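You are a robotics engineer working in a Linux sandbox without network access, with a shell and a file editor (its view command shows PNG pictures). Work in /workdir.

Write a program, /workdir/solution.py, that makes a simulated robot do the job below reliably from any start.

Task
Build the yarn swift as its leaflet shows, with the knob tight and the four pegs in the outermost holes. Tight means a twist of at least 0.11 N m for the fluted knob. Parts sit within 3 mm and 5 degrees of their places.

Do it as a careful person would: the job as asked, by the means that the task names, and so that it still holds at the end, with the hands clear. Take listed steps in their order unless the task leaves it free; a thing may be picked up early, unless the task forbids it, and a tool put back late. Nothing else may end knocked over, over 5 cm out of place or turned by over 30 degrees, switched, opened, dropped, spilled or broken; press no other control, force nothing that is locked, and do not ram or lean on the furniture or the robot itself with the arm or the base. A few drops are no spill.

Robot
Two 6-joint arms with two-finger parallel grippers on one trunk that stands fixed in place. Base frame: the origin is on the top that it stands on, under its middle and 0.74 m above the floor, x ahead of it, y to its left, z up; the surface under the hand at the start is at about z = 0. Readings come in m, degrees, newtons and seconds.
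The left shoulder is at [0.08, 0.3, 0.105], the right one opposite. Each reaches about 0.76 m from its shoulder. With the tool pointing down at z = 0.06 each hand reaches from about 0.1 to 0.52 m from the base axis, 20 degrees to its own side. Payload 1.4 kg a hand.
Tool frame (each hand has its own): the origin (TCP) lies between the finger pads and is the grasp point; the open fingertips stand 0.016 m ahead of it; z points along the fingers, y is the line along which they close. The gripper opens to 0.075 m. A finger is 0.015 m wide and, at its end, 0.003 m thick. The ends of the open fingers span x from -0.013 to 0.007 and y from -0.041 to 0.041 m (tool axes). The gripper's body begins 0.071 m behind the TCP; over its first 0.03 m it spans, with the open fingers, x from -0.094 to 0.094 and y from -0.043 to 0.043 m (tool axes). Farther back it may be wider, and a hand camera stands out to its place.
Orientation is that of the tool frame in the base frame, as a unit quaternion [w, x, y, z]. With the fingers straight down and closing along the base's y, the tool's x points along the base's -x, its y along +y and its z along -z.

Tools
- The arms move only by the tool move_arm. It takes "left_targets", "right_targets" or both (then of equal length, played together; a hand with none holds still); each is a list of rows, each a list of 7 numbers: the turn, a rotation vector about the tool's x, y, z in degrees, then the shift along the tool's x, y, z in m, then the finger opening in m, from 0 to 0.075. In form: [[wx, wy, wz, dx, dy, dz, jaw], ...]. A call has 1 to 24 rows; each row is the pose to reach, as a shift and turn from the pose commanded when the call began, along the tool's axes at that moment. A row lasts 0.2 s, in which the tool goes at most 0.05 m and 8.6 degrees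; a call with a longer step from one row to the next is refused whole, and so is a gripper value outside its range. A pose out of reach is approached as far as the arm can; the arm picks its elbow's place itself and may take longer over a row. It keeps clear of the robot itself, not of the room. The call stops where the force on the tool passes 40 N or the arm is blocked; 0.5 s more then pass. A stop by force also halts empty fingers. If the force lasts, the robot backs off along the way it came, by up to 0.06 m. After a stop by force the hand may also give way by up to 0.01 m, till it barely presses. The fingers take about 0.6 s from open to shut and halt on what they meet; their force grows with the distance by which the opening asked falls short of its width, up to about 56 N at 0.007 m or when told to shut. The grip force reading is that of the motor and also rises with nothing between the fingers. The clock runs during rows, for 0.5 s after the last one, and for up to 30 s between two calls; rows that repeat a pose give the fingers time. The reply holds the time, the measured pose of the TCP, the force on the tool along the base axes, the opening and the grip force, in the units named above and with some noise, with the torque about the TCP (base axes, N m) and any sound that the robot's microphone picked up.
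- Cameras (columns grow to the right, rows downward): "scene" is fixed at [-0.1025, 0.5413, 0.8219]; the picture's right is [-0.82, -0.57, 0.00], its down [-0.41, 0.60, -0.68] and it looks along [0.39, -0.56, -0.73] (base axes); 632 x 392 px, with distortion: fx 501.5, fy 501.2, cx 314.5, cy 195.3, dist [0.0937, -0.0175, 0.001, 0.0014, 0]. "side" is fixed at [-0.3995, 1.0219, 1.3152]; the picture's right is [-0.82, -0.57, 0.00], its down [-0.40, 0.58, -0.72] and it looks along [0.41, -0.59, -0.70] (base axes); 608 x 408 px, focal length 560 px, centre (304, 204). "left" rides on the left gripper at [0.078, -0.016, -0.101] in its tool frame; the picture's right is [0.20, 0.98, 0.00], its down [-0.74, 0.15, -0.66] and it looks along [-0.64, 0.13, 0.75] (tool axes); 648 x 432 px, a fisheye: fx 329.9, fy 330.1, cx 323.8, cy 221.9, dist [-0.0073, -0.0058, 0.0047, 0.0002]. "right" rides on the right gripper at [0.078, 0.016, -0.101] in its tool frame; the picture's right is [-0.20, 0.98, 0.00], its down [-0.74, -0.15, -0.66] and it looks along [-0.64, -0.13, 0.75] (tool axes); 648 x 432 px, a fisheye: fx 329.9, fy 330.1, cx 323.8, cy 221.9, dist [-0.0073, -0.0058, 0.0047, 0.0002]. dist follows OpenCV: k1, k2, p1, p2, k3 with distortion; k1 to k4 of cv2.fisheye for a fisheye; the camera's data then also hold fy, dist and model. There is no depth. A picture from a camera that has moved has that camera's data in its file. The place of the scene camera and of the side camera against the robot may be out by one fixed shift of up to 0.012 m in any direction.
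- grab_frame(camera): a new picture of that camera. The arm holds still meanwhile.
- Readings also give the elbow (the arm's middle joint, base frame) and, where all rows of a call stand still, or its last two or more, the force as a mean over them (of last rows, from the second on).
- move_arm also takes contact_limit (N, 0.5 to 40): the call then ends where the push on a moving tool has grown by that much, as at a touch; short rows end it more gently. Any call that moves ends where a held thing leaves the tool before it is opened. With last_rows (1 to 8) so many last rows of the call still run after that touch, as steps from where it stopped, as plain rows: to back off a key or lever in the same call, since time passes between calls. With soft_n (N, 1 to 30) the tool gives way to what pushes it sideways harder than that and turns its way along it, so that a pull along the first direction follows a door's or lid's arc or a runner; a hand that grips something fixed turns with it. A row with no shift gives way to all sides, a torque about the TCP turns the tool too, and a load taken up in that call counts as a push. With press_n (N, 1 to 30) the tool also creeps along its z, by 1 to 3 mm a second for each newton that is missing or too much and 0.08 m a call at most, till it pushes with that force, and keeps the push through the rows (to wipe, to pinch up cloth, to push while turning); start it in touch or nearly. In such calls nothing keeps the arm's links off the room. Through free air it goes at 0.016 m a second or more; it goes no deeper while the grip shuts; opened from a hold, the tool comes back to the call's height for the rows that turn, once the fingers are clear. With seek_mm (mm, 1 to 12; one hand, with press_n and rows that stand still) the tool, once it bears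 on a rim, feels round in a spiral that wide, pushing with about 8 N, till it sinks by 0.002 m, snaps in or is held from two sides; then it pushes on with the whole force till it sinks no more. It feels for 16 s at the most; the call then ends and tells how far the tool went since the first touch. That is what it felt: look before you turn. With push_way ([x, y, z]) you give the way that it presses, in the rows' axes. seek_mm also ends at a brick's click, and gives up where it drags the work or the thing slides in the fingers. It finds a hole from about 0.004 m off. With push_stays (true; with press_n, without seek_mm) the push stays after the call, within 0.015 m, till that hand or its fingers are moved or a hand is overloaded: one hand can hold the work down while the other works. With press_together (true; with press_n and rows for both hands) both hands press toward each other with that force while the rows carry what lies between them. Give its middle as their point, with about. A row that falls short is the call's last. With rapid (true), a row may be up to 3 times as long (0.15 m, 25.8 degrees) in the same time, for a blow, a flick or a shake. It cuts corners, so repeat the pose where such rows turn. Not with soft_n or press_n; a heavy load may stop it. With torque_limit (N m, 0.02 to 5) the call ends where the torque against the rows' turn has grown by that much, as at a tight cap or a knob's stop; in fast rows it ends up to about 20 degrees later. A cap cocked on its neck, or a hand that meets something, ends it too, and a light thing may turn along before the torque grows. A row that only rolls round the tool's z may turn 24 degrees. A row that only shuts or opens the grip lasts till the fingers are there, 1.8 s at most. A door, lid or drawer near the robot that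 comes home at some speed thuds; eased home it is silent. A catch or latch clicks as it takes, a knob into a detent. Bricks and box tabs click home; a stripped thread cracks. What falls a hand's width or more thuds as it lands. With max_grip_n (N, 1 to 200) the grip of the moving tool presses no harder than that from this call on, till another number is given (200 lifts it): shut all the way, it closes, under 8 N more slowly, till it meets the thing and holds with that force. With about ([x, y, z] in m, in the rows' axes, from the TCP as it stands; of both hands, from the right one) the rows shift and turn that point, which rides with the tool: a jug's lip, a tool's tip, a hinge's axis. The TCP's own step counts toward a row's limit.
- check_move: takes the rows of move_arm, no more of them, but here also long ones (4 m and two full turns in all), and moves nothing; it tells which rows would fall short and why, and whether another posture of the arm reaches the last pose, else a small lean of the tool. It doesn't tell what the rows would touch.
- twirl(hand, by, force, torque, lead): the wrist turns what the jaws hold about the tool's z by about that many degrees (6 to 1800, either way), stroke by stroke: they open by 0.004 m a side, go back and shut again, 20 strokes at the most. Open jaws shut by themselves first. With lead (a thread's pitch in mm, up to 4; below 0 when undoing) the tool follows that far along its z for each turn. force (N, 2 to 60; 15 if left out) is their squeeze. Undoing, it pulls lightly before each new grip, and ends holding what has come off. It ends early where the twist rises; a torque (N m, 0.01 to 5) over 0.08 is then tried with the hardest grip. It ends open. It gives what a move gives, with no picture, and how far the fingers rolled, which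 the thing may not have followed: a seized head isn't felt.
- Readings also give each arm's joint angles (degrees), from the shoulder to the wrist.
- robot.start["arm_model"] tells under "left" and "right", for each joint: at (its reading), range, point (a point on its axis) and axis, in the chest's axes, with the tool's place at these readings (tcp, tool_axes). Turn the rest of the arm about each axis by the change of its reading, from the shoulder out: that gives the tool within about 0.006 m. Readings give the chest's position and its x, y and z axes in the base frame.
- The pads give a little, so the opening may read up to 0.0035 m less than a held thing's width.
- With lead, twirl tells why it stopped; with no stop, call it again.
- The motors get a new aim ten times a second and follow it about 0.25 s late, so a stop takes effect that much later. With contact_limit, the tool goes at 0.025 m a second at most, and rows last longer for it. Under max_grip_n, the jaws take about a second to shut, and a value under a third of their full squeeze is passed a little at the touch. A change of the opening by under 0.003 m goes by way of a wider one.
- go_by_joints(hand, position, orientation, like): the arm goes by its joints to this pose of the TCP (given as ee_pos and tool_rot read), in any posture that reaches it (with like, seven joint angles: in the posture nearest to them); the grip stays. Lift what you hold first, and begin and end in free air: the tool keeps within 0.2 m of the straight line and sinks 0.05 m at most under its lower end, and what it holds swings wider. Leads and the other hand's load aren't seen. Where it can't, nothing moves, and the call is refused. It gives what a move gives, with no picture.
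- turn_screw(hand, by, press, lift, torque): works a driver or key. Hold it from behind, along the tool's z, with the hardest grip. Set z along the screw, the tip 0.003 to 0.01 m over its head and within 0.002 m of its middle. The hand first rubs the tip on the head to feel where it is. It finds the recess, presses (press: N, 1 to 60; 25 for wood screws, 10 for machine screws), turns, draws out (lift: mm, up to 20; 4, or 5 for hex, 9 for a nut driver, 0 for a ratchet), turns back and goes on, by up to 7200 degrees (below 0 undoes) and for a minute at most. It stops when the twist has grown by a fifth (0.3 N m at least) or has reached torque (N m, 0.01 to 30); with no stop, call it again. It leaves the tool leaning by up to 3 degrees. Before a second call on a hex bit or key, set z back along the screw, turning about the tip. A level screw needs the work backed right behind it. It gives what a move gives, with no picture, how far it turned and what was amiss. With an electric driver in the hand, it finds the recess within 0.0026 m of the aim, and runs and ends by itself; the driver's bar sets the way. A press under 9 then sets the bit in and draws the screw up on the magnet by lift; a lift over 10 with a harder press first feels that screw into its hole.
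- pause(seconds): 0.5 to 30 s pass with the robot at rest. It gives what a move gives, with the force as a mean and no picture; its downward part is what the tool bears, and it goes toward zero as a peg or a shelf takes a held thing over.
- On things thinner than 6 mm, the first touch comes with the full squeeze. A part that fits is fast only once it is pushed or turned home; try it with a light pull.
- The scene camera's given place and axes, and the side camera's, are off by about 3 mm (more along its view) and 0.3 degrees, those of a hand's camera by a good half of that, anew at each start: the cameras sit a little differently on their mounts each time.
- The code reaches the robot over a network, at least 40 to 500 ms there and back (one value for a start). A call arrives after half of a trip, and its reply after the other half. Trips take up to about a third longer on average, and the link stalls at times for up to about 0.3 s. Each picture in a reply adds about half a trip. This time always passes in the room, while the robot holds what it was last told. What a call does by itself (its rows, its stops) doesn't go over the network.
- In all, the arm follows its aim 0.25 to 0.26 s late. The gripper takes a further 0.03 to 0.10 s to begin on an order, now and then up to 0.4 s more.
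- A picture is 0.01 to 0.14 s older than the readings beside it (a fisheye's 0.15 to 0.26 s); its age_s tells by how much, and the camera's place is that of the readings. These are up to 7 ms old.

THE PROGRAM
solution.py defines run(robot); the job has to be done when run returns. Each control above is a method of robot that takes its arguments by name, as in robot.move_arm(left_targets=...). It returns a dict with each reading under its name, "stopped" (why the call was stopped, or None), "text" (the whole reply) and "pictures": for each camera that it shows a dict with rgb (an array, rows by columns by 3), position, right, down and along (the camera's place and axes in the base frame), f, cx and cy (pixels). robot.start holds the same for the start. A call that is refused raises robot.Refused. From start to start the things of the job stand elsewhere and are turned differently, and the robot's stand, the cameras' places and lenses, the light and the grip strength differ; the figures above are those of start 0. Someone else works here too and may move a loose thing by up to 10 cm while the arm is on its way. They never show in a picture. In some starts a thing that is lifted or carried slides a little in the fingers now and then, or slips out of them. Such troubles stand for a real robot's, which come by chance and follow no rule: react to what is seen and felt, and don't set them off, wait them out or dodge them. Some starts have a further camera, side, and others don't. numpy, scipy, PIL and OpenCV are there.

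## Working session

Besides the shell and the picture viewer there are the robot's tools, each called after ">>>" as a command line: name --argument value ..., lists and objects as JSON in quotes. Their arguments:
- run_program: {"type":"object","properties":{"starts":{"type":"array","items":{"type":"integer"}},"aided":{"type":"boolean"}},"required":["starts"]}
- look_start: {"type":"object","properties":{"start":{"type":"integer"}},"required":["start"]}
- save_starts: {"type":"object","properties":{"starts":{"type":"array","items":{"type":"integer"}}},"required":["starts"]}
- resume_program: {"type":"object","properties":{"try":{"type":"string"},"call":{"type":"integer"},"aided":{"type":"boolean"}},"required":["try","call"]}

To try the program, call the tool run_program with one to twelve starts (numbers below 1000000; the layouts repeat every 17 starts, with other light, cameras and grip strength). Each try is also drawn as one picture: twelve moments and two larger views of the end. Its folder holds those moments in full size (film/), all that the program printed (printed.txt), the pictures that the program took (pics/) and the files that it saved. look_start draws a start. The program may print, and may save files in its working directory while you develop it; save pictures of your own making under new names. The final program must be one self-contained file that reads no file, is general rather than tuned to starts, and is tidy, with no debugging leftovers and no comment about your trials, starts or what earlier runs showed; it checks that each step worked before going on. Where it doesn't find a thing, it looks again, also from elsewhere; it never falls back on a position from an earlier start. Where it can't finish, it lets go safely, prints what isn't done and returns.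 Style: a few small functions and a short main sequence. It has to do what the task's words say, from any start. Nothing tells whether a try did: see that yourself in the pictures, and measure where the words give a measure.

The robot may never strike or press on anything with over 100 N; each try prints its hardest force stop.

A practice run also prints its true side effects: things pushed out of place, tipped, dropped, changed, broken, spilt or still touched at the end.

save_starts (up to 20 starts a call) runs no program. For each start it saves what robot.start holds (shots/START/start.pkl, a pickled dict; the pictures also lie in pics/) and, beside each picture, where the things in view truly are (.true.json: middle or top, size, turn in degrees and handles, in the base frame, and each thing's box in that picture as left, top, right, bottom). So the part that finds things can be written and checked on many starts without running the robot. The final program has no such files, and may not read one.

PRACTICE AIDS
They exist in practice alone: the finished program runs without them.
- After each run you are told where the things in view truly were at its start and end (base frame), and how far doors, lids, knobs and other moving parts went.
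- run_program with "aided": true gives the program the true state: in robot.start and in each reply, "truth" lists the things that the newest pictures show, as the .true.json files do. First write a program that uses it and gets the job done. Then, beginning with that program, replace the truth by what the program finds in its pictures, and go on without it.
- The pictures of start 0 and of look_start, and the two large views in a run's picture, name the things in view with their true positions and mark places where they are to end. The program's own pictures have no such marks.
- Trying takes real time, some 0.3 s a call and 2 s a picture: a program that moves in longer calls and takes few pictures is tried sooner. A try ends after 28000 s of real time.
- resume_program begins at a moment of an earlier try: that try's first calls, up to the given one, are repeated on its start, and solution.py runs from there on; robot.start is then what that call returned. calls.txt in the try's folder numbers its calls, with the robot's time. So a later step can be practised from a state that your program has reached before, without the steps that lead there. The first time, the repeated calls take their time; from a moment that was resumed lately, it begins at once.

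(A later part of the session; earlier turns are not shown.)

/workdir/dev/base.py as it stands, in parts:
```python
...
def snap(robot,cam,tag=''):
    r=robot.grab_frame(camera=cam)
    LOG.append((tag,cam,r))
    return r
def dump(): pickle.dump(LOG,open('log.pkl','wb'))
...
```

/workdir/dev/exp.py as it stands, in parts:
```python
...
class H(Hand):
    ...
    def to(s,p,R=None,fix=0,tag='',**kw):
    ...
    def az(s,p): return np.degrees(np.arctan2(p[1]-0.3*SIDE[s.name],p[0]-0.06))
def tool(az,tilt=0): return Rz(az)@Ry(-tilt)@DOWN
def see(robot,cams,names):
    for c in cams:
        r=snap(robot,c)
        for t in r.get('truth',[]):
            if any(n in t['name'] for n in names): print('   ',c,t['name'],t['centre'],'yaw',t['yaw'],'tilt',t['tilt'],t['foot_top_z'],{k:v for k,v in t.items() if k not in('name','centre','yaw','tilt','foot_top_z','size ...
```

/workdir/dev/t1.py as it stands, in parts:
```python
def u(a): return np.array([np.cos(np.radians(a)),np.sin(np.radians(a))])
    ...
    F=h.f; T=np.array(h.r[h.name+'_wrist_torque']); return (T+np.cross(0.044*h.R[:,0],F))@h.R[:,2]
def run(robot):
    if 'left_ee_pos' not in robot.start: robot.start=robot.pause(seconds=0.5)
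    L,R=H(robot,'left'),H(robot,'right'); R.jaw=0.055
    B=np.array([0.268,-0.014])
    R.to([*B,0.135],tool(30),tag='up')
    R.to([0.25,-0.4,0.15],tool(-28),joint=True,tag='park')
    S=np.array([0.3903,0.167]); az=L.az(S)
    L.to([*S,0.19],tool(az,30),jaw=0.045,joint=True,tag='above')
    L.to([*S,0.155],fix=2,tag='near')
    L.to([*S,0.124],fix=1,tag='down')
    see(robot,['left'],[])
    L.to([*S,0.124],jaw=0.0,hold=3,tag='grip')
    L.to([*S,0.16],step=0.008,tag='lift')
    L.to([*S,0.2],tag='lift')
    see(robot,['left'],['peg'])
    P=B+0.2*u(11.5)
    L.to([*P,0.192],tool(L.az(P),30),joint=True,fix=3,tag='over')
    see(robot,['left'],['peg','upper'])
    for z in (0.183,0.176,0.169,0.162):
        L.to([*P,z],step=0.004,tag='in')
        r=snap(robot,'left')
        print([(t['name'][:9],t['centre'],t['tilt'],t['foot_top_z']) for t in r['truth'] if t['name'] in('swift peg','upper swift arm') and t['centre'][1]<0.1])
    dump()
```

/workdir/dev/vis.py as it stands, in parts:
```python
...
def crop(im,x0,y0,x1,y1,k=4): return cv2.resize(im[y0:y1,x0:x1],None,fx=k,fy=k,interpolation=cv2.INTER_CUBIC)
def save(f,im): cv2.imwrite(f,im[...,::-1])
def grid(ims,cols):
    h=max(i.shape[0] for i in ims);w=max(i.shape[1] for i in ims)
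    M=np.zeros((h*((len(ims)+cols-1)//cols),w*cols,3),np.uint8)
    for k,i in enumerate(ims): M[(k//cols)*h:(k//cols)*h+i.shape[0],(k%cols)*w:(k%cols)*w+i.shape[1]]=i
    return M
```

```bash
cd /workdir; cat runs/013*/printed.txt | cut -c1-220 | head -70; ls runs/013*/pics | grep png
```

```text
up       r t 281.1 true [267.5 -15.2 137.7] err [-0.5 -1.2  2.7] [ 0.2 -0.  -0.4] f [-1.5 -2.4 -0.9] tq [0.02, -0.05, 0.01] w 0.0548 0.1  []
park     r t 284.7 true [ 244.8 -400.7  151.4] err [-5.2 -0.7  1.4] [ 0.3  0.5 -0.7] f [ 4.6 -1.8  2.9] tq [0.01, 0.07, -0.07] w 0.0548 0.0  []
above    l t 286.7 true [388.9 167.6 190.6] err [-1.4  0.6  0.6] [ 0.1 -0.1  0.3] f [-0.2  0.9  0.2] tq [0.01, 0.04, -0.01] w 0.0445 0.0  []
near     l t 287.5 true [390.5 167.1 154.4] err [ 0.2  0.1 -0.6] [0.1 0.1 0.3] f [ 2.6 -2.3  2.4] tq [-0.01, 0.1, 0.05] w 0.0445 0.0  []
down     l t 288.3 true [390.5 166.7 125.2] err [ 0.2 -0.3  1.2] [ 0.1 -0.1  0.3] f [ 1.7 -0.6  1.6] tq [0.02, 0.05, 0.02] w 0.0445 0.2  []
grip     l t 290.0 true [390.4 166.7 125.2] err [ 0.1 -0.3  1.2] [-0.  -0.1  0.2] f [ 0.  -0.1  1. ] tq [0.01, 0.03, 0.0] w 0.0192 54.1  []
lift     l t 291.6 true [390.4 167.8 159.9] err [ 0.1  0.8 -0.1] [-0.1 -0.1  0.2] f [-3.6  1.4 -4.1] tq [0.0, -0.06, 0.05] w 0.0192 54.0  []
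lift     l t 292.6 true [390.5 167.8 199.6] err [ 0.2  0.8 -0.4] [ 0.1 -0.1  0.2] f [-1.8  1.5 -3. ] tq [0.0, -0.07, 0.02] w 0.0192 54.1  []
    left swift peg [0.255, 0.175, 0.072] yaw -93.0 tilt 0 [0.009, 0.134] {}
    left swift peg [0.3, 0.172, 0.072] yaw -93.0 tilt 0 [0.009, 0.134] {}
    left swift peg [0.345, 0.17, 0.072] yaw -93.0 tilt 0 [0.009, 0.134] {}
    left swift peg [0.39, 0.168, 0.147] yaw -93.0 tilt 0 [0.084, 0.209] {}
    left peg block [0.323, 0.171, 0.012] yaw -93.0 tilt 0 [0.0, 0.024] {}
over     l t 295.3 true [463.7  26.  188.8] err [-0.3  0.2 -3.2] [0.2 0.2 0.3] f [ 6.4 -4.4  3.1] tq [0.05, 0.07, -0.02] w 0.0192 54.4  []
    left upper swift arm [0.268, -0.014, 0.058] yaw -169.0 tilt 0 [0.048, 0.068] {}
    left swift peg [0.255, 0.175, 0.072] yaw -93.0 tilt 0 [0.009, 0.134] {}
    left swift peg [0.3, 0.172, 0.072] yaw -93.0 tilt 0 [0.009, 0.134] {}
    left swift peg [0.345, 0.17, 0.072] yaw -93.0 tilt 0 [0.009, 0.134] {}
    left swift peg [0.463, 0.028, 0.133] yaw -105.0 tilt 1 [0.07, 0.195] {}
    left peg block [0.323, 0.171, 0.012] yaw -93.0 tilt 0 [0.0, 0.024] {}
in       l t 296.6 true [464.2  25.  180.5] err [ 0.2 -0.8 -2.5] [0.2 0.1 0.3] f [ 5.6 -4.2  4.8] tq [0.07, 0.07, -0.07] w 0.0192 54.2  []
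[('upper swi', [0.268, -0.014, 0.059], 2, [0.041, 0.076]), ('swift peg', [0.464, 0.027, 0.125], 1, [0.062, 0.187])]
in       l t 297.8 true [464.   25.9 175.7] err [-0.   0.  -0.3] [ 0.1 -0.2  0.2] f [ 2.1 -2.   2.1] tq [0.0, 0.08, -0.04] w 0.0192 54.0  []
[('upper swi', [0.268, -0.014, 0.059], 3, [0.036, 0.082]), ('swift peg', [0.464, 0.027, 0.12], 0, [0.058, 0.183])]
in       l t 298.9 true [463.   26.1 174.1] err [-1.   0.2  5.1] [-0.3 -0.4  0.3] f [ 1.8 -1.6  3.9] tq [0.03, 0.16, -0.01] w 0.0192 54.5  []
[('upper swi', [0.268, -0.014, 0.059], 4, [0.035, 0.084]), ('swift peg', [0.463, 0.027, 0.119], 0, [0.056, 0.181])]
in       l t 300.0 true [462.6  25.5 172.3] err [-1.4 -0.4 10.3] [-0.8 -1.   0.3] f [-1.5  2.   2.4] tq [0.14, 0.17, -0.01] w 0.0192 53.9  []
[('upper swi', [0.268, -0.014, 0.059], 4, [0.034, 0.085]), ('swift peg', [0.463, 0.026, 0.118], 1, [0.055, 0.181])]
226_left.png
231_left.png
234_left.png
236_left.png
238_left.png
240_left.png
242_left.png
```

```bash
cd /workdir; python3 - <<'EOF'
import sys; sys.path.insert(0,'dev')
from vis import *
ims=[cv2.imread(f'runs/013_start7/pics/{n}_left.png')[...,::-1] for n in (231,234,236,242)]
save('pics/m.png',grid([ims[0],ims[1],crop(ims[1],240,0,402,108,4),crop(ims[3],240,0,402,108,4)],2))
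EOF
```

```text
(no output)
```

View /workdir/pics/m.png

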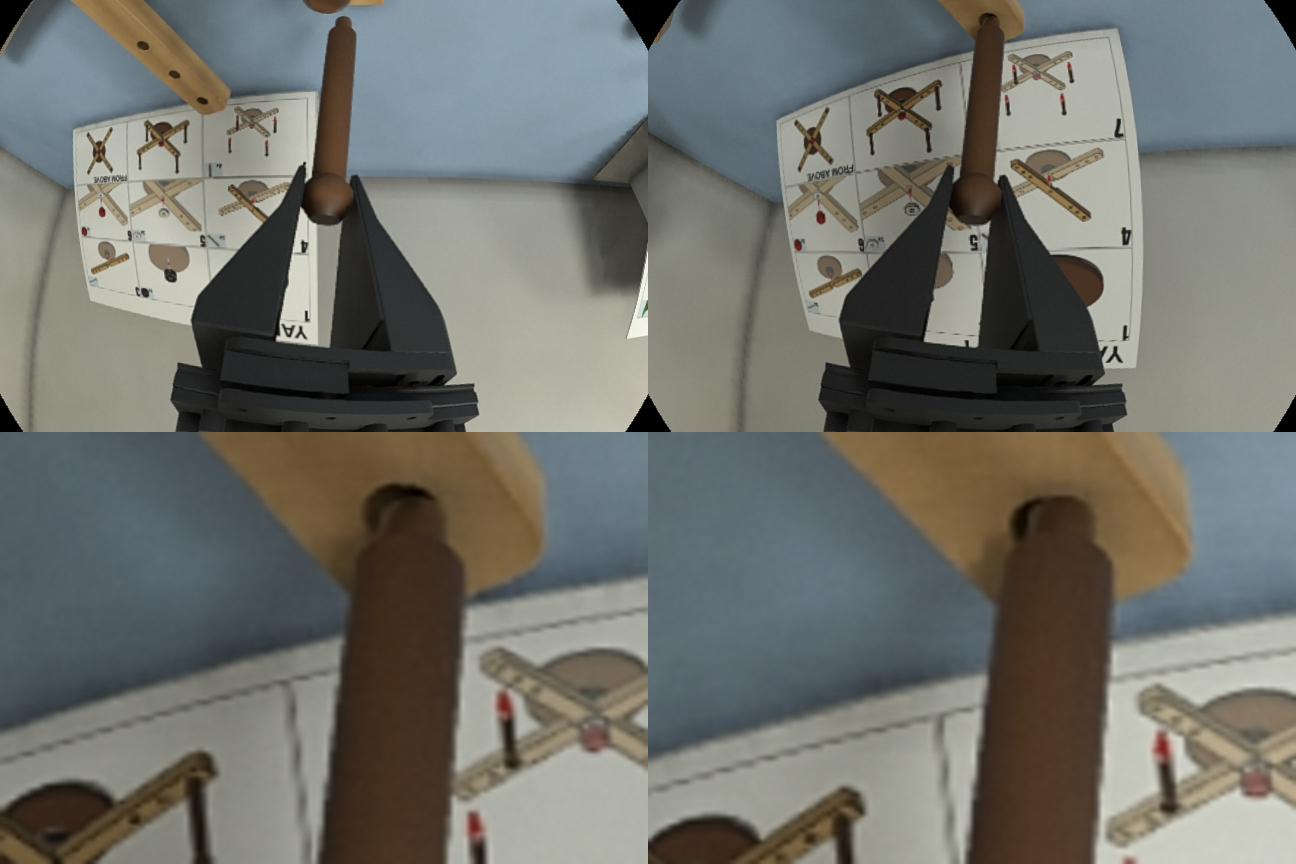

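```bash
cd /workdir/dev; tail -12 ../runs/013_start7/calls.txt | head -6; python3 - <<'EOF'
s=open('t1.py').read()
s=s[:s.index('def run')]+'''def run(robot):
    if 'left_ee_pos' not in robot.start: robot.start=robot.pause(seconds=0.5)
    L,R=H(robot,'left'),H(robot,'right'); L.jaw=0.0
    B=np.array([0.268,-0.014]); P0=B+0.2*u(11.5)
    for d in (0.001,0.002,0.003,0.0045):
        P=P0-d*u(56)
        L.to([*P,0.195],tool(L.az(P),30),tag='up')
        L.to([*P,0.19],fix=3,tag='d%.1f'%(d*1000))
        snap(robot,'left')
        for z in (0.176,0.165):
            L.to([*P,z],step=0.004,tag='in')
            r=snap(robot,'left')
            print([(t['name'][:9],t['centre'],t['yaw'],t['tilt'],t['foot_top_z']) for t in r['truth'] if t['name'] in('swift peg','upper swift arm') and t['centre'][1]<0.1])
    dump()
'''
open('t1.py','w').write(s)
EOF
cat base.py cal7.txt exp.py t1.py > ../solution.py
```

```text
189 292.7 s grab_frame
190 294.5 s move_arm
191 295.3 s move_arm
192 295.4 s grab_frame
193 296.6 s move_arm
194 296.7 s grab_frame
```

>>> resume_program --try "runs/013_start7" --call 191 --aided true

```text
start 7: the program ran to its end; ended at 318 s after 33 calls; force stops 0; side effects: swift peg4 is still touched; picture: runs/014_start7/film.png
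truly, at the start (base frame, m): swift foot middle [0.265, -0.014, 0.045], turned -67.0 degrees; thick spacer middle [0.278, -0.169, 0.011], turned -12.0 degrees; nylon washer middle [0.362, -0.205, 0.004], turned 21.0 degrees; lower swift arm middle [0.408, 0.359, 0.01], turned 4.0 degrees; upper swift arm middle [0.459, -0.185, 0.01], turned -88.0 degrees; swift peg middle [0.255, 0.175, 0.072], turned -93.0 degrees; swift peg middle [0.3, 0.172, 0.072], turned -93.0 degrees; swift peg middle [0.345, 0.17, 0.072], turned -93.0 degrees; swift peg middle [0.39, 0.167, 0.072], turned -93.0 degrees; fluted knob middle [0.346, -0.355, 0.013], turned -147.0 degrees; peg block middle [0.323, 0.171, 0.012], turned -93.0 degrees; tulip bloom middle [0.4, 0.45, 0.02], turned -90.0 degrees; tulip bloom middle [0.3, 0.45, 0.02], turned -90.0 degrees; tulip bloom middle [0.35, 0.525, 0.02], turned -90.0 degrees; tulip bloom middle [0.45, 0.525, 0.02], turned -90.0 degrees; tulip bloom middle [0.25, 0.525, 0.02], turned -90.0 degrees
truly, at the end (base frame, m): swift foot middle [0.268, -0.014, 0.045], turned -76.0 degrees; nylon washer middle [0.269, -0.014, 0.073], turned 59.0 degrees; lower swift arm middle [0.268, -0.014, 0.058], turned -80.0 degrees; upper swift arm middle [0.268, -0.014, 0.059], turned -170.0 degrees; swift peg middle [0.26, 0.176, 0.072], turned -94.0 degrees; swift peg middle [0.3, 0.172, 0.072], turned -93.0 degrees; swift peg middle [0.345, 0.17, 0.072], turned -93.0 degrees; swift peg middle [0.461, 0.023, 0.119], turned -108.0 degrees; fluted knob middle [0.268, -0.014, 0.09], turned -106.0 degrees; leaflet middle [0.626, -0.104, 0.133], turned -92.0 degrees; peg block middle [0.323, 0.171, 0.012], turned -93.0 degrees
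 [0.056, 0.181])]
up       l t 300.7 true [462.1  24.5 197.2] err [-0.8  0.3  2.2] [-0.3 -0.3  0. ] f [-5.1  6.2 -5.9] tq [-0.06, -0.05, -0.06] w 0.0192 54.4  []
d2.0     l t 304.1 true [462.6  24.1 189.3] err [-0.3 -0.1 -0.7] [ 0.1  0.2 -0. ] f [ 2.8 -2.2  2.4] tq [0.03, 0.0, -0.03] w 0.0192 54.0  []
in       l t 305.7 true [463.2  23.9 176.9] err [ 0.3 -0.3  0.9] [ 0.  -0.1 -0. ] f [ 3.1 -2.2  2.8] tq [0.04, 0.07, 0.01] w 0.0192 54.0  []
[('upper swi', [0.268, -0.014, 0.059], -169.0, 3, [0.037, 0.081]), ('swift peg', [0.463, 0.025, 0.121], -108.0, 1, [0.059, 0.184])]
in       l t 307.0 true [461.9  23.8 173.6] err [-1.  -0.4  8.6] [-0.5 -0.5 -0. ] f [ 1.5 -1.5  3.5] tq [0.11, 0.13, 0.01] w 0.0192 53.6  []
[('upper swi', [0.268, -0.014, 0.059], -170.0, 4, [0.035, 0.084]), ('swift peg', [0.462, 0.025, 0.119], -108.0, 0, [0.056, 0.181])]
up       l t 308.0 true [462.4  23.7 198.4] err [0.1 0.3 3.4] [-0.3 -0.2  0.1] f [-8.   6.7 -6.9] tq [-0.02, -0.09, 0.03] w 0.0192 53.8  []
d3.0     l t 309.6 true [462.6  23.6 189.3] err [ 0.3  0.2 -0.7] [0.1 0.4 0.1] f [ 0.9 -1.3 -1.5] tq [-0.01, 0.01, 0.03] w 0.0192 54.0  []
in       l t 311.1 true [462.4  22.  179.4] err [ 0.1 -1.4  3.4] [-0.2 -0.1  0. ] f [-3.5  4.4 -3.5] tq [0.01, 0.08, -0.06] w 0.0192 53.7  []
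[('upper swi', [0.268, -0.014, 0.059], -170.0, 2, [0.04, 0.077]), ('swift peg', [0.463, 0.024, 0.124], -108.0, 0, [0.061, 0.187])]
in       l t 312.5 true [462.3  23.2 174.3] err [-0.  -0.2  9.3] [-0.5 -0.4  0.1] f [ 6.5 -5.8  6.1] tq [0.13, 0.19, 0.01] w 0.0192 54.0  []
[('upper swi', [0.268, -0.014, 0.059], -170.0, 4, [0.035, 0.084]), ('swift peg', [0.462, 0.024, 0.119], -108.0, 0, [0.056, 0.182])]
up       l t 313.4 true [462.1  22.1 200.2] err [ 0.7 -0.   5.2] [-0.5 -0.3 -0. ] f [ 2.3 -1.6  1.7] tq [-0.01, -0.01, 0.1] w 0.0192 54.1  []
d4.5     l t 315.0 true [461.9  22.4 190.8] err [0.4 0.2 0.8] [ 0.   0.  -0.1] f [ 3.2 -1.8  0.9] tq [0.03, 0.01, 0.01] w 0.0192 53.7  []
in       l t 316.5 true [461.9  21.7 178.1] err [ 0.4 -0.5  2.1] [-0.1 -0.  -0.1] f [ 2.4 -2.1  2.1] tq [0.04, 0.03, -0.02] w 0.0192 53.9  []
[('upper swi', [0.268, -0.014, 0.059], -170.0, 3, [0.039, 0.079]), ('swift peg', [0.462, 0.023, 0.123], -108.0, 0, [0.06, 0.185])]
in       l t 317.8 true [460.6  22.2 174.2] err [-0.9  0.   9.2] [-0.7 -0.9 -0.2] f [ 3.  -2.3  5.2] tq [0.05, 0.11, 0.04] w 0.0192 53.9  []
[('upper swi', [0.268, -0.014, 0.059], -170.0, 4, [0.035, 0.084]), ('swift peg', [0.461, 0.023, 0.119], -108.0, 1, [0.056, 0.182])]
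```

```bash
cd /workdir; cat runs/014*/printed.txt | cut -c1-220 | head -70; python3 - <<'EOF'
import sys,glob; sys.path.insert(0,'dev')
from vis import *
ims=[cv2.imread(f)[...,::-1] for f in sorted(glob.glob('runs/014_start7/pics/*_left.png'))]
save('pics/m.png',grid([crop(i,290,0,390,56,4) for i in ims],3))
EOF
```

```text
up       l t 296.1 true [463.7  26.2 198.2] err [0.3 1.1 3.2] [-0.3 -0.5  0. ] f [-3.7  3.8 -2.8] tq [-0.01, -0.03, 0.0] w 0.0192 54.1  []
d1.0     l t 296.9 true [463.6  25.4 190.5] err [0.1 0.4 0.5] [ 0.   0.1 -0.1] f [ 8.4 -5.8  4.9] tq [0.07, 0.06, 0.01] w 0.0192 53.5  []
in       l t 298.4 true [464.3  24.7 176.3] err [ 0.8 -0.3  0.3] [-0. -0. -0.] f [ 3.1 -1.   2.2] tq [0.07, 0.04, -0.01] w 0.0192 54.0  []
[('upper swi', [0.268, -0.014, 0.059], -169.0, 3, [0.037, 0.082]), ('swift peg', [0.464, 0.026, 0.121], -108.0, 0, [0.058, 0.183])]
in       l t 299.8 true [463.1  25.  173.4] err [-0.3 -0.1  8.4] [-0.5 -0.8 -0. ] f [ 1.  -1.4  3.6] tq [0.06, 0.15, 0.01] w 0.0192 53.9  []
[('upper swi', [0.268, -0.014, 0.059], -169.0, 4, [0.035, 0.084]), ('swift peg', [0.464, 0.026, 0.119], -108.0, 1, [0.056, 0.181])]
up       l t 300.7 true [462.1  24.5 197.2] err [-0.8  0.3  2.2] [-0.3 -0.3  0. ] f [-5.1  6.2 -5.9] tq [-0.06, -0.05, -0.06] w 0.0192 54.4  []
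d2.0     l t 304.1 true [462.6  24.1 189.3] err [-0.3 -0.1 -0.7] [ 0.1  0.2 -0. ] f [ 2.8 -2.2  2.4] tq [0.03, 0.0, -0.03] w 0.0192 54.0  []
in       l t 305.7 true [463.2  23.9 176.9] err [ 0.3 -0.3  0.9] [ 0.  -0.1 -0. ] f [ 3.1 -2.2  2.8] tq [0.04, 0.07, 0.01] w 0.0192 54.0  []
[('upper swi', [0.268, -0.014, 0.059], -169.0, 3, [0.037, 0.081]), ('swift peg', [0.463, 0.025, 0.121], -108.0, 1, [0.059, 0.184])]
in       l t 307.0 true [461.9  23.8 173.6] err [-1.  -0.4  8.6] [-0.5 -0.5 -0. ] f [ 1.5 -1.5  3.5] tq [0.11, 0.13, 0.01] w 0.0192 53.6  []
[('upper swi', [0.268, -0.014, 0.059], -170.0, 4, [0.035, 0.084]), ('swift peg', [0.462, 0.025, 0.119], -108.0, 0, [0.056, 0.181])]
up       l t 308.0 true [462.4  23.7 198.4] err [0.1 0.3 3.4] [-0.3 -0.2  0.1] f [-8.   6.7 -6.9] tq [-0.02, -0.09, 0.03] w 0.0192 53.8  []
d3.0     l t 309.6 true [462.6  23.6 189.3] err [ 0.3  0.2 -0.7] [0.1 0.4 0.1] f [ 0.9 -1.3 -1.5] tq [-0.01, 0.01, 0.03] w 0.0192 54.0  []
in       l t 311.1 true [462.4  22.  179.4] err [ 0.1 -1.4  3.4] [-0.2 -0.1  0. ] f [-3.5  4.4 -3.5] tq [0.01, 0.08, -0.06] w 0.0192 53.7  []
[('upper swi', [0.268, -0.014, 0.059], -170.0, 2, [0.04, 0.077]), ('swift peg', [0.463, 0.024, 0.124], -108.0, 0, [0.061, 0.187])]
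in       l t 312.5 true [462.3  23.2 174.3] err [-0.  -0.2  9.3] [-0.5 -0.4  0.1] f [ 6.5 -5.8  6.1] tq [0.13, 0.19, 0.01] w 0.0192 54.0  []
[('upper swi', [0.268, -0.014, 0.059], -170.0, 4, [0.035, 0.084]), ('swift peg', [0.462, 0.024, 0.119], -108.0, 0, [0.056, 0.182])]
up       l t 313.4 true [462.1  22.1 200.2] err [ 0.7 -0.   5.2] [-0.5 -0.3 -0. ] f [ 2.3 -1.6  1.7] tq [-0.01, -0.01, 0.1] w 0.0192 54.1  []
d4.5     l t 315.0 true [461.9  22.4 190.8] err [0.4 0.2 0.8] [ 0.   0.  -0.1] f [ 3.2 -1.8  0.9] tq [0.03, 0.01, 0.01] w 0.0192 53.7  []
in       l t 316.5 true [461.9  21.7 178.1] err [ 0.4 -0.5  2.1] [-0.1 -0.  -0.1] f [ 2.4 -2.1  2.1] tq [0.04, 0.03, -0.02] w 0.0192 53.9  []
[('upper swi', [0.268, -0.014, 0.059], -170.0, 3, [0.039, 0.079]), ('swift peg', [0.462, 0.023, 0.123], -108.0, 0, [0.06, 0.185])]
in       l t 317.8 true [460.6  22.2 174.2] err [-0.9  0.   9.2] [-0.7 -0.9 -0.2] f [ 3.  -2.3  5.2] tq [0.05, 0.11, 0.04] w 0.0192 53.9  []
[('upper swi', [0.268, -0.014, 0.059], -170.0, 4, [0.035, 0.084]), ('swift peg', [0.461, 0.023, 0.119], -108.0, 1, [0.056, 0.182])]
```

View /workdir/pics/m.png

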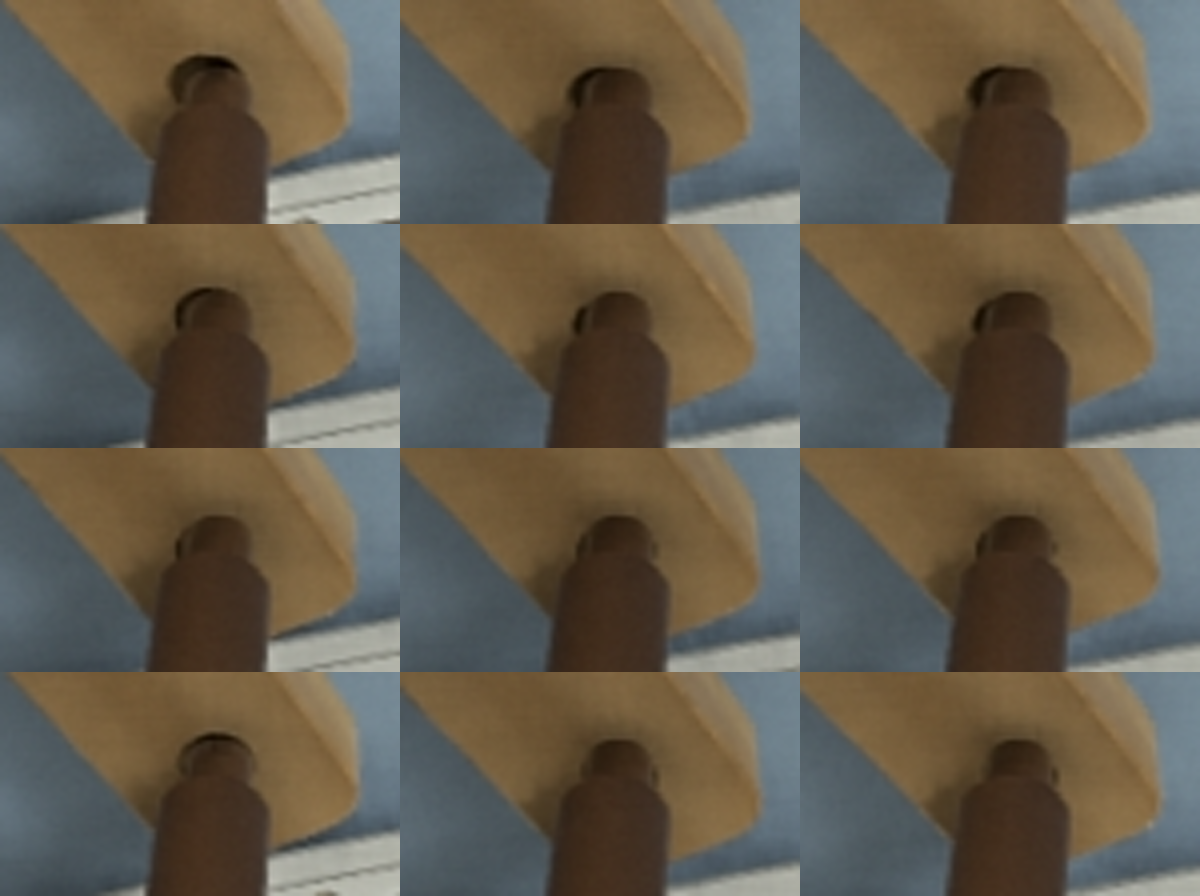

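```bash
cd /workdir/dev; python3 - <<'EOF'
s=open('t1.py').read()
s=s.replace("P0=B+0.2*u(11.5)","P0=np.array([0.4621,0.0228])").replace("(0.001,0.002,0.003,0.0045)","(0.001,0.002,0.003,0.004,0.005,0.006)").replace("P0-d*u(56)","P0+d*u(-34)")
open('t1.py','w').write(s)
EOF
cat base.py cal7.txt exp.py t1.py > ../solution.py
```

```text
(no output)
```

>>> resume_program --try "runs/013_start7" --call 191 --aided true

```text
start 7: the program ran to its end; ended at 329 s after 49 calls; force stops 0; side effects: swift peg4 is still touched; picture: runs/015_start7/film.png
truly, at the start (base frame, m): swift foot middle [0.265, -0.014, 0.045], turned -67.0 degrees; thick spacer middle [0.278, -0.169, 0.011], turned -12.0 degrees; nylon washer middle [0.362, -0.205, 0.004], turned 21.0 degrees; lower swift arm middle [0.408, 0.359, 0.01], turned 4.0 degrees; upper swift arm middle [0.459, -0.185, 0.01], turned -88.0 degrees; swift peg middle [0.255, 0.175, 0.072], turned -93.0 degrees; swift peg middle [0.3, 0.172, 0.072], turned -93.0 degrees; swift peg middle [0.345, 0.17, 0.072], turned -93.0 degrees; swift peg middle [0.39, 0.167, 0.072], turned -93.0 degrees; fluted knob middle [0.346, -0.355, 0.013], turned -147.0 degrees; peg block middle [0.323, 0.171, 0.012], turned -93.0 degrees; tulip bloom middle [0.4, 0.45, 0.02], turned -90.0 degrees; tulip bloom middle [0.3, 0.45, 0.02], turned -90.0 degrees; tulip bloom middle [0.35, 0.525, 0.02], turned -90.0 degrees; tulip bloom middle [0.45, 0.525, 0.02], turned -90.0 degrees; tulip bloom middle [0.25, 0.525, 0.02], turned -90.0 degrees
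truly, at the end (base frame, m): swift foot middle [0.268, -0.014, 0.045], turned -76.0 degrees; nylon washer middle [0.269, -0.014, 0.073], turned 60.0 degrees; lower swift arm middle [0.268, -0.014, 0.058], turned -79.0 degrees; upper swift arm middle [0.268, -0.014, 0.059], turned -170.0 degrees; swift peg middle [0.259, 0.175, 0.072], turned -94.0 degrees; swift peg middle [0.3, 0.172, 0.072], turned -93.0 degrees; swift peg middle [0.345, 0.17, 0.072], turned -93.0 degrees; swift peg middle [0.466, 0.02, 0.108], turned -109.0 degrees; fluted knob middle [0.268, -0.014, 0.09], turned -106.0 degrees; leaflet middle [0.626, -0.104, 0.133], turned -92.0 degrees; peg block middle [0.323, 0.171, 0.012], turned -93.0 degrees
22, 0.11], -108.0, 1, [0.048, 0.173])]
up       l t 312.4 true [465.5  20.5 198.8] err [ 0.1 -0.   3.8] [-0.3 -0.4  0.2] f [-8.   4.7 -5.4] tq [-0.01, -0.02, 0.04] w 0.0192 53.8  []
d4.0     l t 314.9 true [465.8  20.8 189.3] err [ 0.4  0.2 -0.7] [0.1 0.2 0.3] f [ 2.3 -1.3  0.1] tq [0.02, 0.01, 0.01] w 0.0192 53.7  []
in       l t 316.4 true [466.2  21.  175.6] err [ 0.8  0.5 -0.4] [0.2 0.2 0.3] f [ 4.6 -4.7  2.5] tq [0.04, 0.09, 0.03] w 0.0192 53.8  []
[('upper swi', [0.268, -0.014, 0.058], -170.0, 0, [0.048, 0.068]), ('swift peg', [0.465, 0.022, 0.119], -108.0, 1, [0.057, 0.182])]
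in       l t 317.7 true [466.1  20.2 165.8] err [ 0.6 -0.3  0.8] [0.1 0.  0.2] f [ 2.9 -1.8  1.9] tq [0.03, 0.0, 0.0] w 0.0192 53.9  []
[('upper swi', [0.268, -0.014, 0.059], -170.0, 2, [0.041, 0.076]), ('swift peg', [0.465, 0.022, 0.11], -108.0, 1, [0.047, 0.173])]
up       l t 318.6 true [465.7  20.  198.2] err [-0.5  0.   3.2] [-0.3 -0.4  0.2] f [-6.8  5.8 -5.7] tq [-0.03, -0.01, -0.04] w 0.0192 53.9  []
d5.0     l t 319.4 true [465.9  20.4 188.2] err [-0.4  0.4 -1.8] [0.3 0.4 0.2] f [ 2.8 -3.1  1.3] tq [0.02, 0.04, -0.03] w 0.0192 54.5  []
in       l t 321.0 true [466.3  20.1 175.5] err [ 0.   0.1 -0.5] [0.2 0.1 0.3] f [ 2.6 -1.5  0.7] tq [-0.01, 0.03, -0.01] w 0.0192 53.6  []
[('upper swi', [0.268, -0.014, 0.058], -170.0, 0, [0.048, 0.068]), ('swift peg', [0.465, 0.021, 0.12], -108.0, 1, [0.057, 0.182])]
in       l t 322.3 true [465.9  20.  165.9] err [-0.4  0.   0.9] [0.1 0.  0.1] f [-2.2  1.2 -0.5] tq [0.0, 0.06, -0.03] w 0.0192 53.7  []
[('upper swi', [0.268, -0.014, 0.059], -170.0, 2, [0.042, 0.075]), ('swift peg', [0.465, 0.021, 0.111], -109.0, 1, [0.048, 0.173])]
up       l t 323.2 true [466.   20.  199.3] err [-1.1  0.6  4.3] [-0.3 -0.5  0. ] f [-9.   6.9 -7.1] tq [-0.02, -0.09, 0.04] w 0.0192 54.0  []
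d6.0     l t 325.6 true [466.9  19.1 186. ] err [-0.2 -0.3 -4. ] [0.2 0.3 0.1] f [ 2.  -1.7  1.3] tq [0.02, 0.01, 0.01] w 0.0192 53.7  []
in       l t 327.1 true [466.5  19.4 172.6] err [-0.6 -0.1 -3.4] [0.3 0.2 0.2] f [ 4.  -2.6  3. ] tq [0.01, 0.05, 0.0] w 0.0192 54.2  []
[('upper swi', [0.268, -0.014, 0.058], -170.0, 0, [0.048, 0.068]), ('swift peg', [0.466, 0.021, 0.116], -109.0, 1, [0.054, 0.179])]
in       l t 328.4 true [466.5  19.3 163.6] err [-0.5 -0.2 -1.4] [0.2 0.3 0.2] f [ 3.  -2.2  1.2] tq [0.06, 0.07, 0.01] w 0.0192 53.6  []
[('upper swi', [0.268, -0.014, 0.059], -170.0, 3, [0.039, 0.079]), ('swift peg', [0.466, 0.02, 0.108], -109.0, 1, [0.045, 0.171])]
```

```bash
cd /workdir; cat runs/015*/printed.txt | cut -c1-220 | head -70; python3 - <<'EOF'
import sys,glob; sys.path.insert(0,'dev')
from vis import *
ims=[cv2.imread(f)[...,::-1] for f in sorted(glob.glob('runs/015_start7/pics/*_left.png'))]
save('pics/m.png',grid([crop(i,300,0,380,48,4) for i in ims],3))
EOF
```

```text
up       l t 296.1 true [462.8  22.7 200.3] err [-0.1  0.5  5.3] [-0.4 -0.7  0.3] f [-4.1  4.3 -2.9] tq [-0.02, -0.04, -0.02] w 0.0192 54.1  []
d1.0     l t 296.9 true [462.9  22.5 191.5] err [-0.   0.2  1.5] [0.1 0.  0.2] f [ 1.7 -0.5  0.6] tq [-0.01, -0.03, -0.01] w 0.0192 53.5  []
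in       l t 298.4 true [463.5  22.  177.2] err [ 0.5 -0.2  1.2] [ 0.  -0.1  0.3] f [ 7.9 -5.   5. ] tq [0.08, 0.04, 0.01] w 0.0192 54.0  []
[('upper swi', [0.268, -0.014, 0.059], -169.0, 3, [0.037, 0.081]), ('swift peg', [0.463, 0.023, 0.121], -108.0, 0, [0.059, 0.184])]
in       l t 299.8 true [462.4  22.2 173.5] err [-0.5 -0.1  8.5] [-0.5 -0.6  0.3] f [-0.6 -0.3  2.5] tq [0.05, 0.15, 0.01] w 0.0192 53.9  []
[('upper swi', [0.268, -0.014, 0.059], -169.0, 4, [0.035, 0.084]), ('swift peg', [0.463, 0.023, 0.119], -108.0, 1, [0.056, 0.182])]
up       l t 300.7 true [463.7  22.  196.8] err [-0.   0.3  1.8] [-0.3 -0.2  0.2] f [-5.3  5.8 -5.8] tq [-0.06, -0.05, 0.0] w 0.0192 54.4  []
d2.0     l t 303.9 true [463.7  21.2 191.2] err [-0.1 -0.5  1.2] [-0.   0.1  0.1] f [ 1.  -0.4  1.6] tq [0.03, 0.02, -0.05] w 0.0192 54.1  []
in       l t 305.4 true [464.9  21.2 175.6] err [ 1.1 -0.4 -0.4] [0.1 0.  0.1] f [ 2.7 -2.   0.4] tq [0.03, 0.05, 0.01] w 0.0192 54.4  []
[('upper swi', [0.268, -0.014, 0.058], -169.0, 0, [0.048, 0.068]), ('swift peg', [0.464, 0.022, 0.12], -108.0, 1, [0.057, 0.182])]
in       l t 306.7 true [464.8  21.1 166.4] err [ 1.  -0.6  1.4] [-0.1 -0.1  0.1] f [ 1.9 -2.2  1.8] tq [0.03, 0.01, -0.01] w 0.0192 54.2  []
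[('upper swi', [0.268, -0.014, 0.059], -170.0, 2, [0.042, 0.075]), ('swift peg', [0.465, 0.022, 0.111], -108.0, 0, [0.048, 0.173])]
up       l t 307.6 true [465.   20.8 198.8] err [ 0.4 -0.3  3.8] [-0.3 -0.4  0.2] f [-7.2  5.1 -6.5] tq [-0.07, -0.03, -0.02] w 0.0192 54.0  []
d3.0     l t 308.4 true [464.4  21.1 187.3] err [-0.1 -0.  -2.7] [0.4 0.5 0.1] f [ 3.8 -3.   3.4] tq [0.01, 0.02, 0.03] w 0.0192 54.1  []
in       l t 309.9 true [464.8  20.1 175.4] err [ 0.2 -1.  -0.6] [0.1 0.2 0.2] f [-2.5  2.8 -2. ] tq [-0.03, -0.04, -0.01] w 0.0192 54.3  []
[('upper swi', [0.268, -0.014, 0.058], -169.0, 0, [0.048, 0.068]), ('swift peg', [0.465, 0.022, 0.119], -108.0, 1, [0.057, 0.182])]
in       l t 311.4 true [465.5  20.6 166. ] err [ 1.  -0.5  1. ] [0.1 0.  0.2] f [ 3.  -1.8  1.8] tq [0.01, 0.06, 0.01] w 0.0192 53.7  []
[('upper swi', [0.268, -0.014, 0.059], -170.0, 2, [0.042, 0.076]), ('swift peg', [0.465, 0.022, 0.11], -108.0, 1, [0.048, 0.173])]
up       l t 312.4 true [465.5  20.5 198.8] err [ 0.1 -0.   3.8] [-0.3 -0.4  0.2] f [-8.   4.7 -5.4] tq [-0.01, -0.02, 0.04] w 0.0192 53.8  []
d4.0     l t 314.9 true [465.8  20.8 189.3] err [ 0.4  0.2 -0.7] [0.1 0.2 0.3] f [ 2.3 -1.3  0.1] tq [0.02, 0.01, 0.01] w 0.0192 53.7  []
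in       l t 316.4 true [466.2  21.  175.6] err [ 0.8  0.5 -0.4] [0.2 0.2 0.3] f [ 4.6 -4.7  2.5] tq [0.04, 0.09, 0.03] w 0.0192 53.8  []
[('upper swi', [0.268, -0.014, 0.058], -170.0, 0, [0.048, 0.068]), ('swift peg', [0.465, 0.022, 0.119], -108.0, 1, [0.057, 0.182])]
in       l t 317.7 true [466.1  20.2 165.8] err [ 0.6 -0.3  0.8] [0.1 0.  0.2] f [ 2.9 -1.8  1.9] tq [0.03, 0.0, 0.0] w 0.0192 53.9  []
[('upper swi', [0.268, -0.014, 0.059], -170.0, 2, [0.041, 0.076]), ('swift peg', [0.465, 0.022, 0.11], -108.0, 1, [0.047, 0.173])]
up       l t 318.6 true [465.7  20.  198.2] err [-0.5  0.   3.2] [-0.3 -0.4  0.2] f [-6.8  5.8 -5.7] tq [-0.03, -0.01, -0.04] w 0.0192 53.9  []
d5.0     l t 319.4 true [465.9  20.4 188.2] err [-0.4  0.4 -1.8] [0.3 0.4 0.2] f [ 2.8 -3.1  1.3] tq [0.02, 0.04, -0.03] w 0.0192 54.5  []
in       l t 321.0 true [466.3  20.1 175.5] err [ 0.   0.1 -0.5] [0.2 0.1 0.3] f [ 2.6 -1.5  0.7] tq [-0.01, 0.03, -0.01] w 0.0192 53.6  []
[('upper swi', [0.268, -0.014, 0.058], -170.0, 0, [0.048, 0.068]), ('swift peg', [0.465, 0.021, 0.12], -108.0, 1, [0.057, 0.182])]
in       l t 322.3 true [465.9  20.  165.9] err [-0.4  0.   0.9] [0.1 0.  0.1] f [-2.2  1.2 -0.5] tq [0.0, 0.06, -0.03] w 0.0192 53.7  []
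[('upper swi', [0.268, -0.014, 0.059], -170.0, 2, [0.042, 0.075]), ('swift peg', [0.465, 0.021, 0.111], -109.0, 1, [0.048, 0.173])]
up       l t 323.2 true [466.   20.  199.3] err [-1.1  0.6  4.3] [-0.3 -0.5  0. ] f [-9.   6.9 -7.1] tq [-0.02, -0.09, 0.04] w 0.0192 54.0  []
d6.0     l t 325.6 true [466.9  19.1 186. ] err [-0.2 -0.3 -4. ] [0.2 0.3 0.1] f [ 2.  -1.7  1.3] tq [0.02, 0.01, 0.01] w 0.0192 53.7  []
in       l t 327.1 true [466.5  19.4 172.6] err [-0.6 -0.1 -3.4] [0.3 0.2 0.2] f [ 4.  -2.6  3. ] tq [0.01, 0.05, 0.0] w 0.0192 54.2  []
[('upper swi', [0.268, -0.014, 0.058], -170.0, 0, [0.048, 0.068]), ('swift peg', [0.466, 0.021, 0.116], -109.0, 1, [0.054, 0.179])]
in       l t 328.4 true [466.5  19.3 163.6] err [-0.5 -0.2 -1.4] [0.2 0.3 0.2] f [ 3.  -2.2  1.2] tq [0.06, 0.07, 0.01] w 0.0192 53.6  []
[('upper swi', [0.268, -0.014, 0.059], -170.0, 3, [0.039, 0.079]), ('swift peg', [0.466, 0.02, 0.108], -109.0, 1, [0.045, 0.171])]
```

View /workdir/pics/m.png

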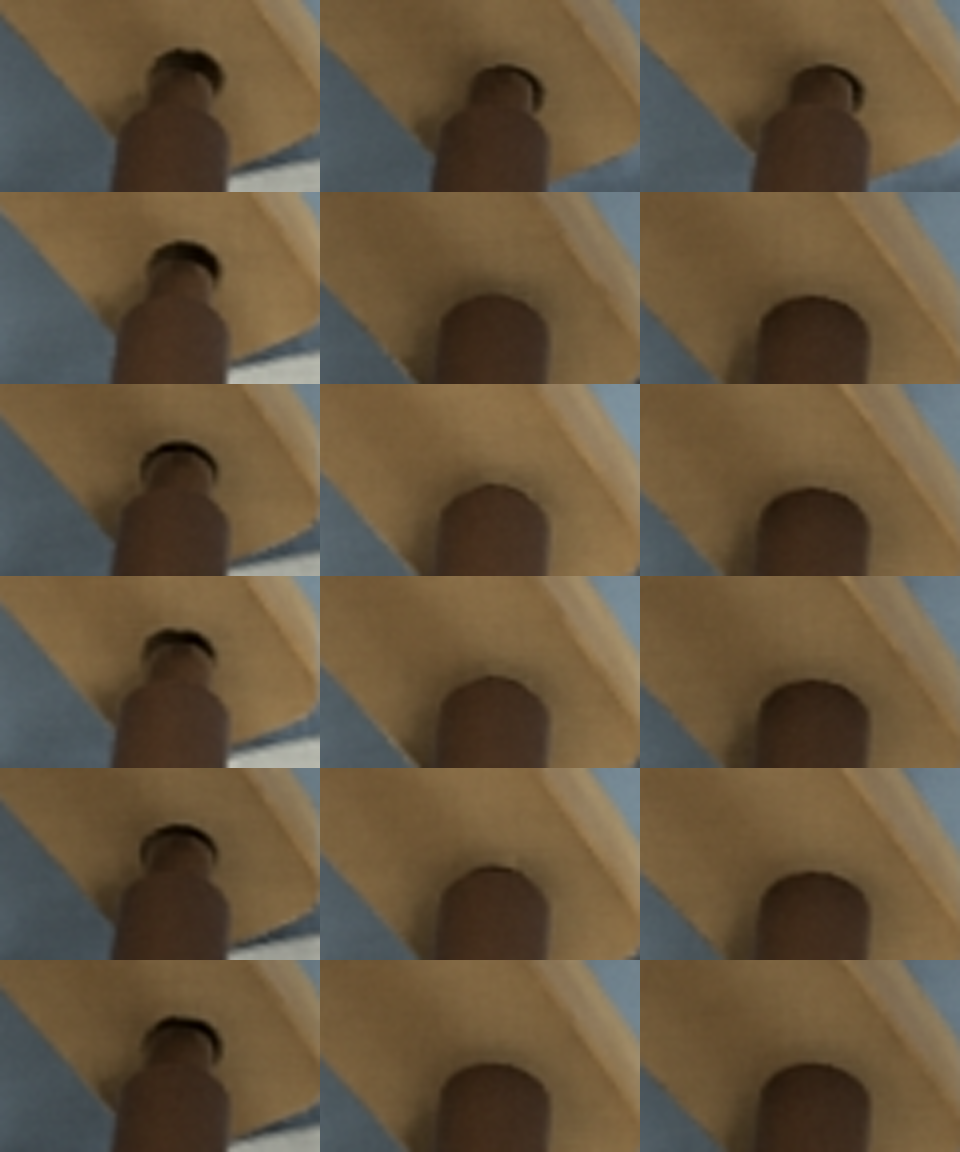

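```bash
cd /workdir/dev; python3 - <<'EOF'
s=open('t1.py').read()
s=s[:s.index('def run')]+'''def run(robot):
    L,R=H(robot,'left'),H(robot,'right')
    B=np.array([0.265,-0.0137])
    R.to([*B,0.14],tool(R.az(B),20),jaw=0.035,joint=True,tag='above')
    R.to([*B,0.1],fix=2,tag='near')
    R.to([*B,0.062],fix=1,tag='down')
    see(robot,['right'],['foot'])
    R.to([*B,0.062],jaw=0.0,hold=3,tag='grip')
    R.to([*B,0.09],step=0.008,tag='lift')
    see(robot,['right'],['foot'])
    P=np.array([0.17,-0.1])
    R.to([*P,0.09],tool(R.az(P),20),step=0.01,fix=1,tag='over')
    see(robot,['right'],['foot'])
    R.to([*P,0.058],step=0.005,tag='down')
    R.to([*P,0.062],jaw=0.04,hold=2,tag='open')
    R.to([*P,0.16],tag='up')
    see(robot,['right'],['foot'])
    dump()
'''
open('t1.py','w').write(s)
EOF
cat base.py cal7.txt exp.py t1.py > ../solution.py
```

```text
(no output)
```

>>> run_program --starts '[7]' --aided true

```text
start 7: the program ran to its end; ended at 19 s after 17 calls; force stops 0; side effects: none; picture: runs/016_start7/film.png
truly, at the start (base frame, m): swift foot middle [0.265, -0.014, 0.045], turned -67.0 degrees; thick spacer middle [0.278, -0.169, 0.011], turned -12.0 degrees; nylon washer middle [0.362, -0.205, 0.004], turned 21.0 degrees; lower swift arm middle [0.408, 0.359, 0.01], turned 4.0 degrees; upper swift arm middle [0.459, -0.185, 0.01], turned -88.0 degrees; swift peg middle [0.255, 0.175, 0.072], turned -93.0 degrees; swift peg middle [0.3, 0.172, 0.072], turned -93.0 degrees; swift peg middle [0.345, 0.17, 0.072], turned -93.0 degrees; swift peg middle [0.39, 0.167, 0.072], turned -93.0 degrees; fluted knob middle [0.346, -0.355, 0.013], turned -147.0 degrees; peg block middle [0.323, 0.171, 0.012], turned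 -93.0 degrees; tulip bloom middle [0.4, 0.45, 0.02], turned -90.0 degrees; tulip bloom middle [0.3, 0.45, 0.02], turned -90.0 degrees; tulip bloom middle [0.35, 0.525, 0.02], turned -90.0 degrees; tulip bloom middle [0.45, 0.525, 0.02], turned -90.0 degrees; tulip bloom middle [0.25, 0.525, 0.02], turned -90.0 degrees
truly, at the end (base frame, m): swift foot middle [0.166, -0.107, 0.045], turned -60.0 degrees; thick spacer middle [0.278, -0.169, 0.011], turned -12.0 degrees; nylon washer middle [0.362, -0.205, 0.004], turned 21.0 degrees; lower swift arm middle [0.408, 0.359, 0.01], turned 4.0 degrees; upper swift arm middle [0.459, -0.185, 0.01], turned -88.0 degrees; swift peg middle [0.255, 0.175, 0.072], turned -93.0 degrees; swift peg middle [0.3, 0.172, 0.072], turned -93.0 degrees; swift peg middle [0.345, 0.17, 0.072], turned -93.0 degrees; swift peg middle [0.39, 0.167, 0.072], turned -93.0 degrees; fluted knob middle [0.346, -0.355, 0.013], turned -147.0 degrees; peg block middle [0.323, 0.171, 0.012], turned -93.0 degrees; tulip bloom middle [0.4, 0.45, 0.02], turned -90.0 degrees; tulip bloom middle [0.3, 0.45, 0.02], turned -90.0 degrees; tulip bloom middle [0.35, 0.525, 0.02], turned -90.0 degrees; tulip bloom middle [0.45, 0.525, 0.02], turned -90.0 degrees; tulip bloom middle [0.25, 0.525, 0.02], turned -90.0 degrees
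above    r t 2.6 true [265.8 -13.9 138.5] err [ 0.8 -0.2 -1.5] [-0.4  0.3 -0.2] f [-1.6 -1.  -1.9] tq [0.01, 0.02, -0.05] w 0.0349 0.2  []
near     r t 5.2 true [264.2 -14.6  98.3] err [-0.8 -0.9 -1.7] [-0.5  0.4 -0.2] f [ 0.1 -0.2 -1.2] tq [0.02, 0.0, 0.05] w 0.0349 0.0  []
down     r t 7.0 true [264.8 -14.2  61.5] err [-0.2 -0.5 -0.5] [ 0.  -0.  -0.1] f [-0.9  1.   0.6] tq [-0.03, -0.03, -0.04] w 0.0349 0.0  []
    right swift foot [0.265, -0.014, 0.045] yaw -67.0 tilt 0 [0.0, 0.09] {}
grip     r t 8.7 true [264.7 -14.2  61.5] err [-0.3 -0.5 -0.5] [ 0.  -0.  -0.1] f [0.3 0.1 0.9] tq [-0.06, 0.04, -0.02] w 0.0096 54.4  []
lift     r t 10.1 true [253.3 -30.8  67.9] err [-11.7 -17.1 -22.1] [-4.1  3.  -0.2] f [ -3.9  -4.7 -12.9] tq [0.06, 0.0, -0.02] w 0.0096 54.1  []
    right swift foot [0.252, -0.032, 0.05] yaw -67.0 tilt 4 [-0.003, 0.103] {}
over     r t 14.2 true [ 168.  -102.7   85.6] err [-2.  -2.7 -4.4] [-4.4  2.2 -0.1] f [ -1.6  -3.6 -14.4] tq [0.05, 0.02, 0.0] w 0.0096 54.3  []
    right swift foot [0.168, -0.103, 0.068] yaw -60.0 tilt 3 [0.017, 0.119] {}
down     r t 16.4 true [ 166.1 -106.2   62.2] err [-3.9 -6.2  4.2] [-4.9  2.6 -0.2] f [ 1.7  2.9 -2. ] tq [-0.18, 0.18, 0.05] w 0.0096 54.2  []
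open     r t 17.6 true [173.5 -92.6  73.6] err [ 3.5  7.4 11.6] [-1.1  0.5 -0.1] f [-0.3  0.  -0.6] tq [-0.09, 0.0, -0.01] w 0.0396 0.1  []
up       r t 18.8 true [175.5 -88.3 172.5] err [ 5.5 11.7 12.5] [-0.  -0.1 -0.1] f [-1.7 -2.9 -2.8] tq [0.09, 0.0, 0.01] w 0.0396 0.1  []
    right swift foot [0.166, -0.107, 0.045] yaw -60.0 tilt 0 [0.0, 0.09] {}
```

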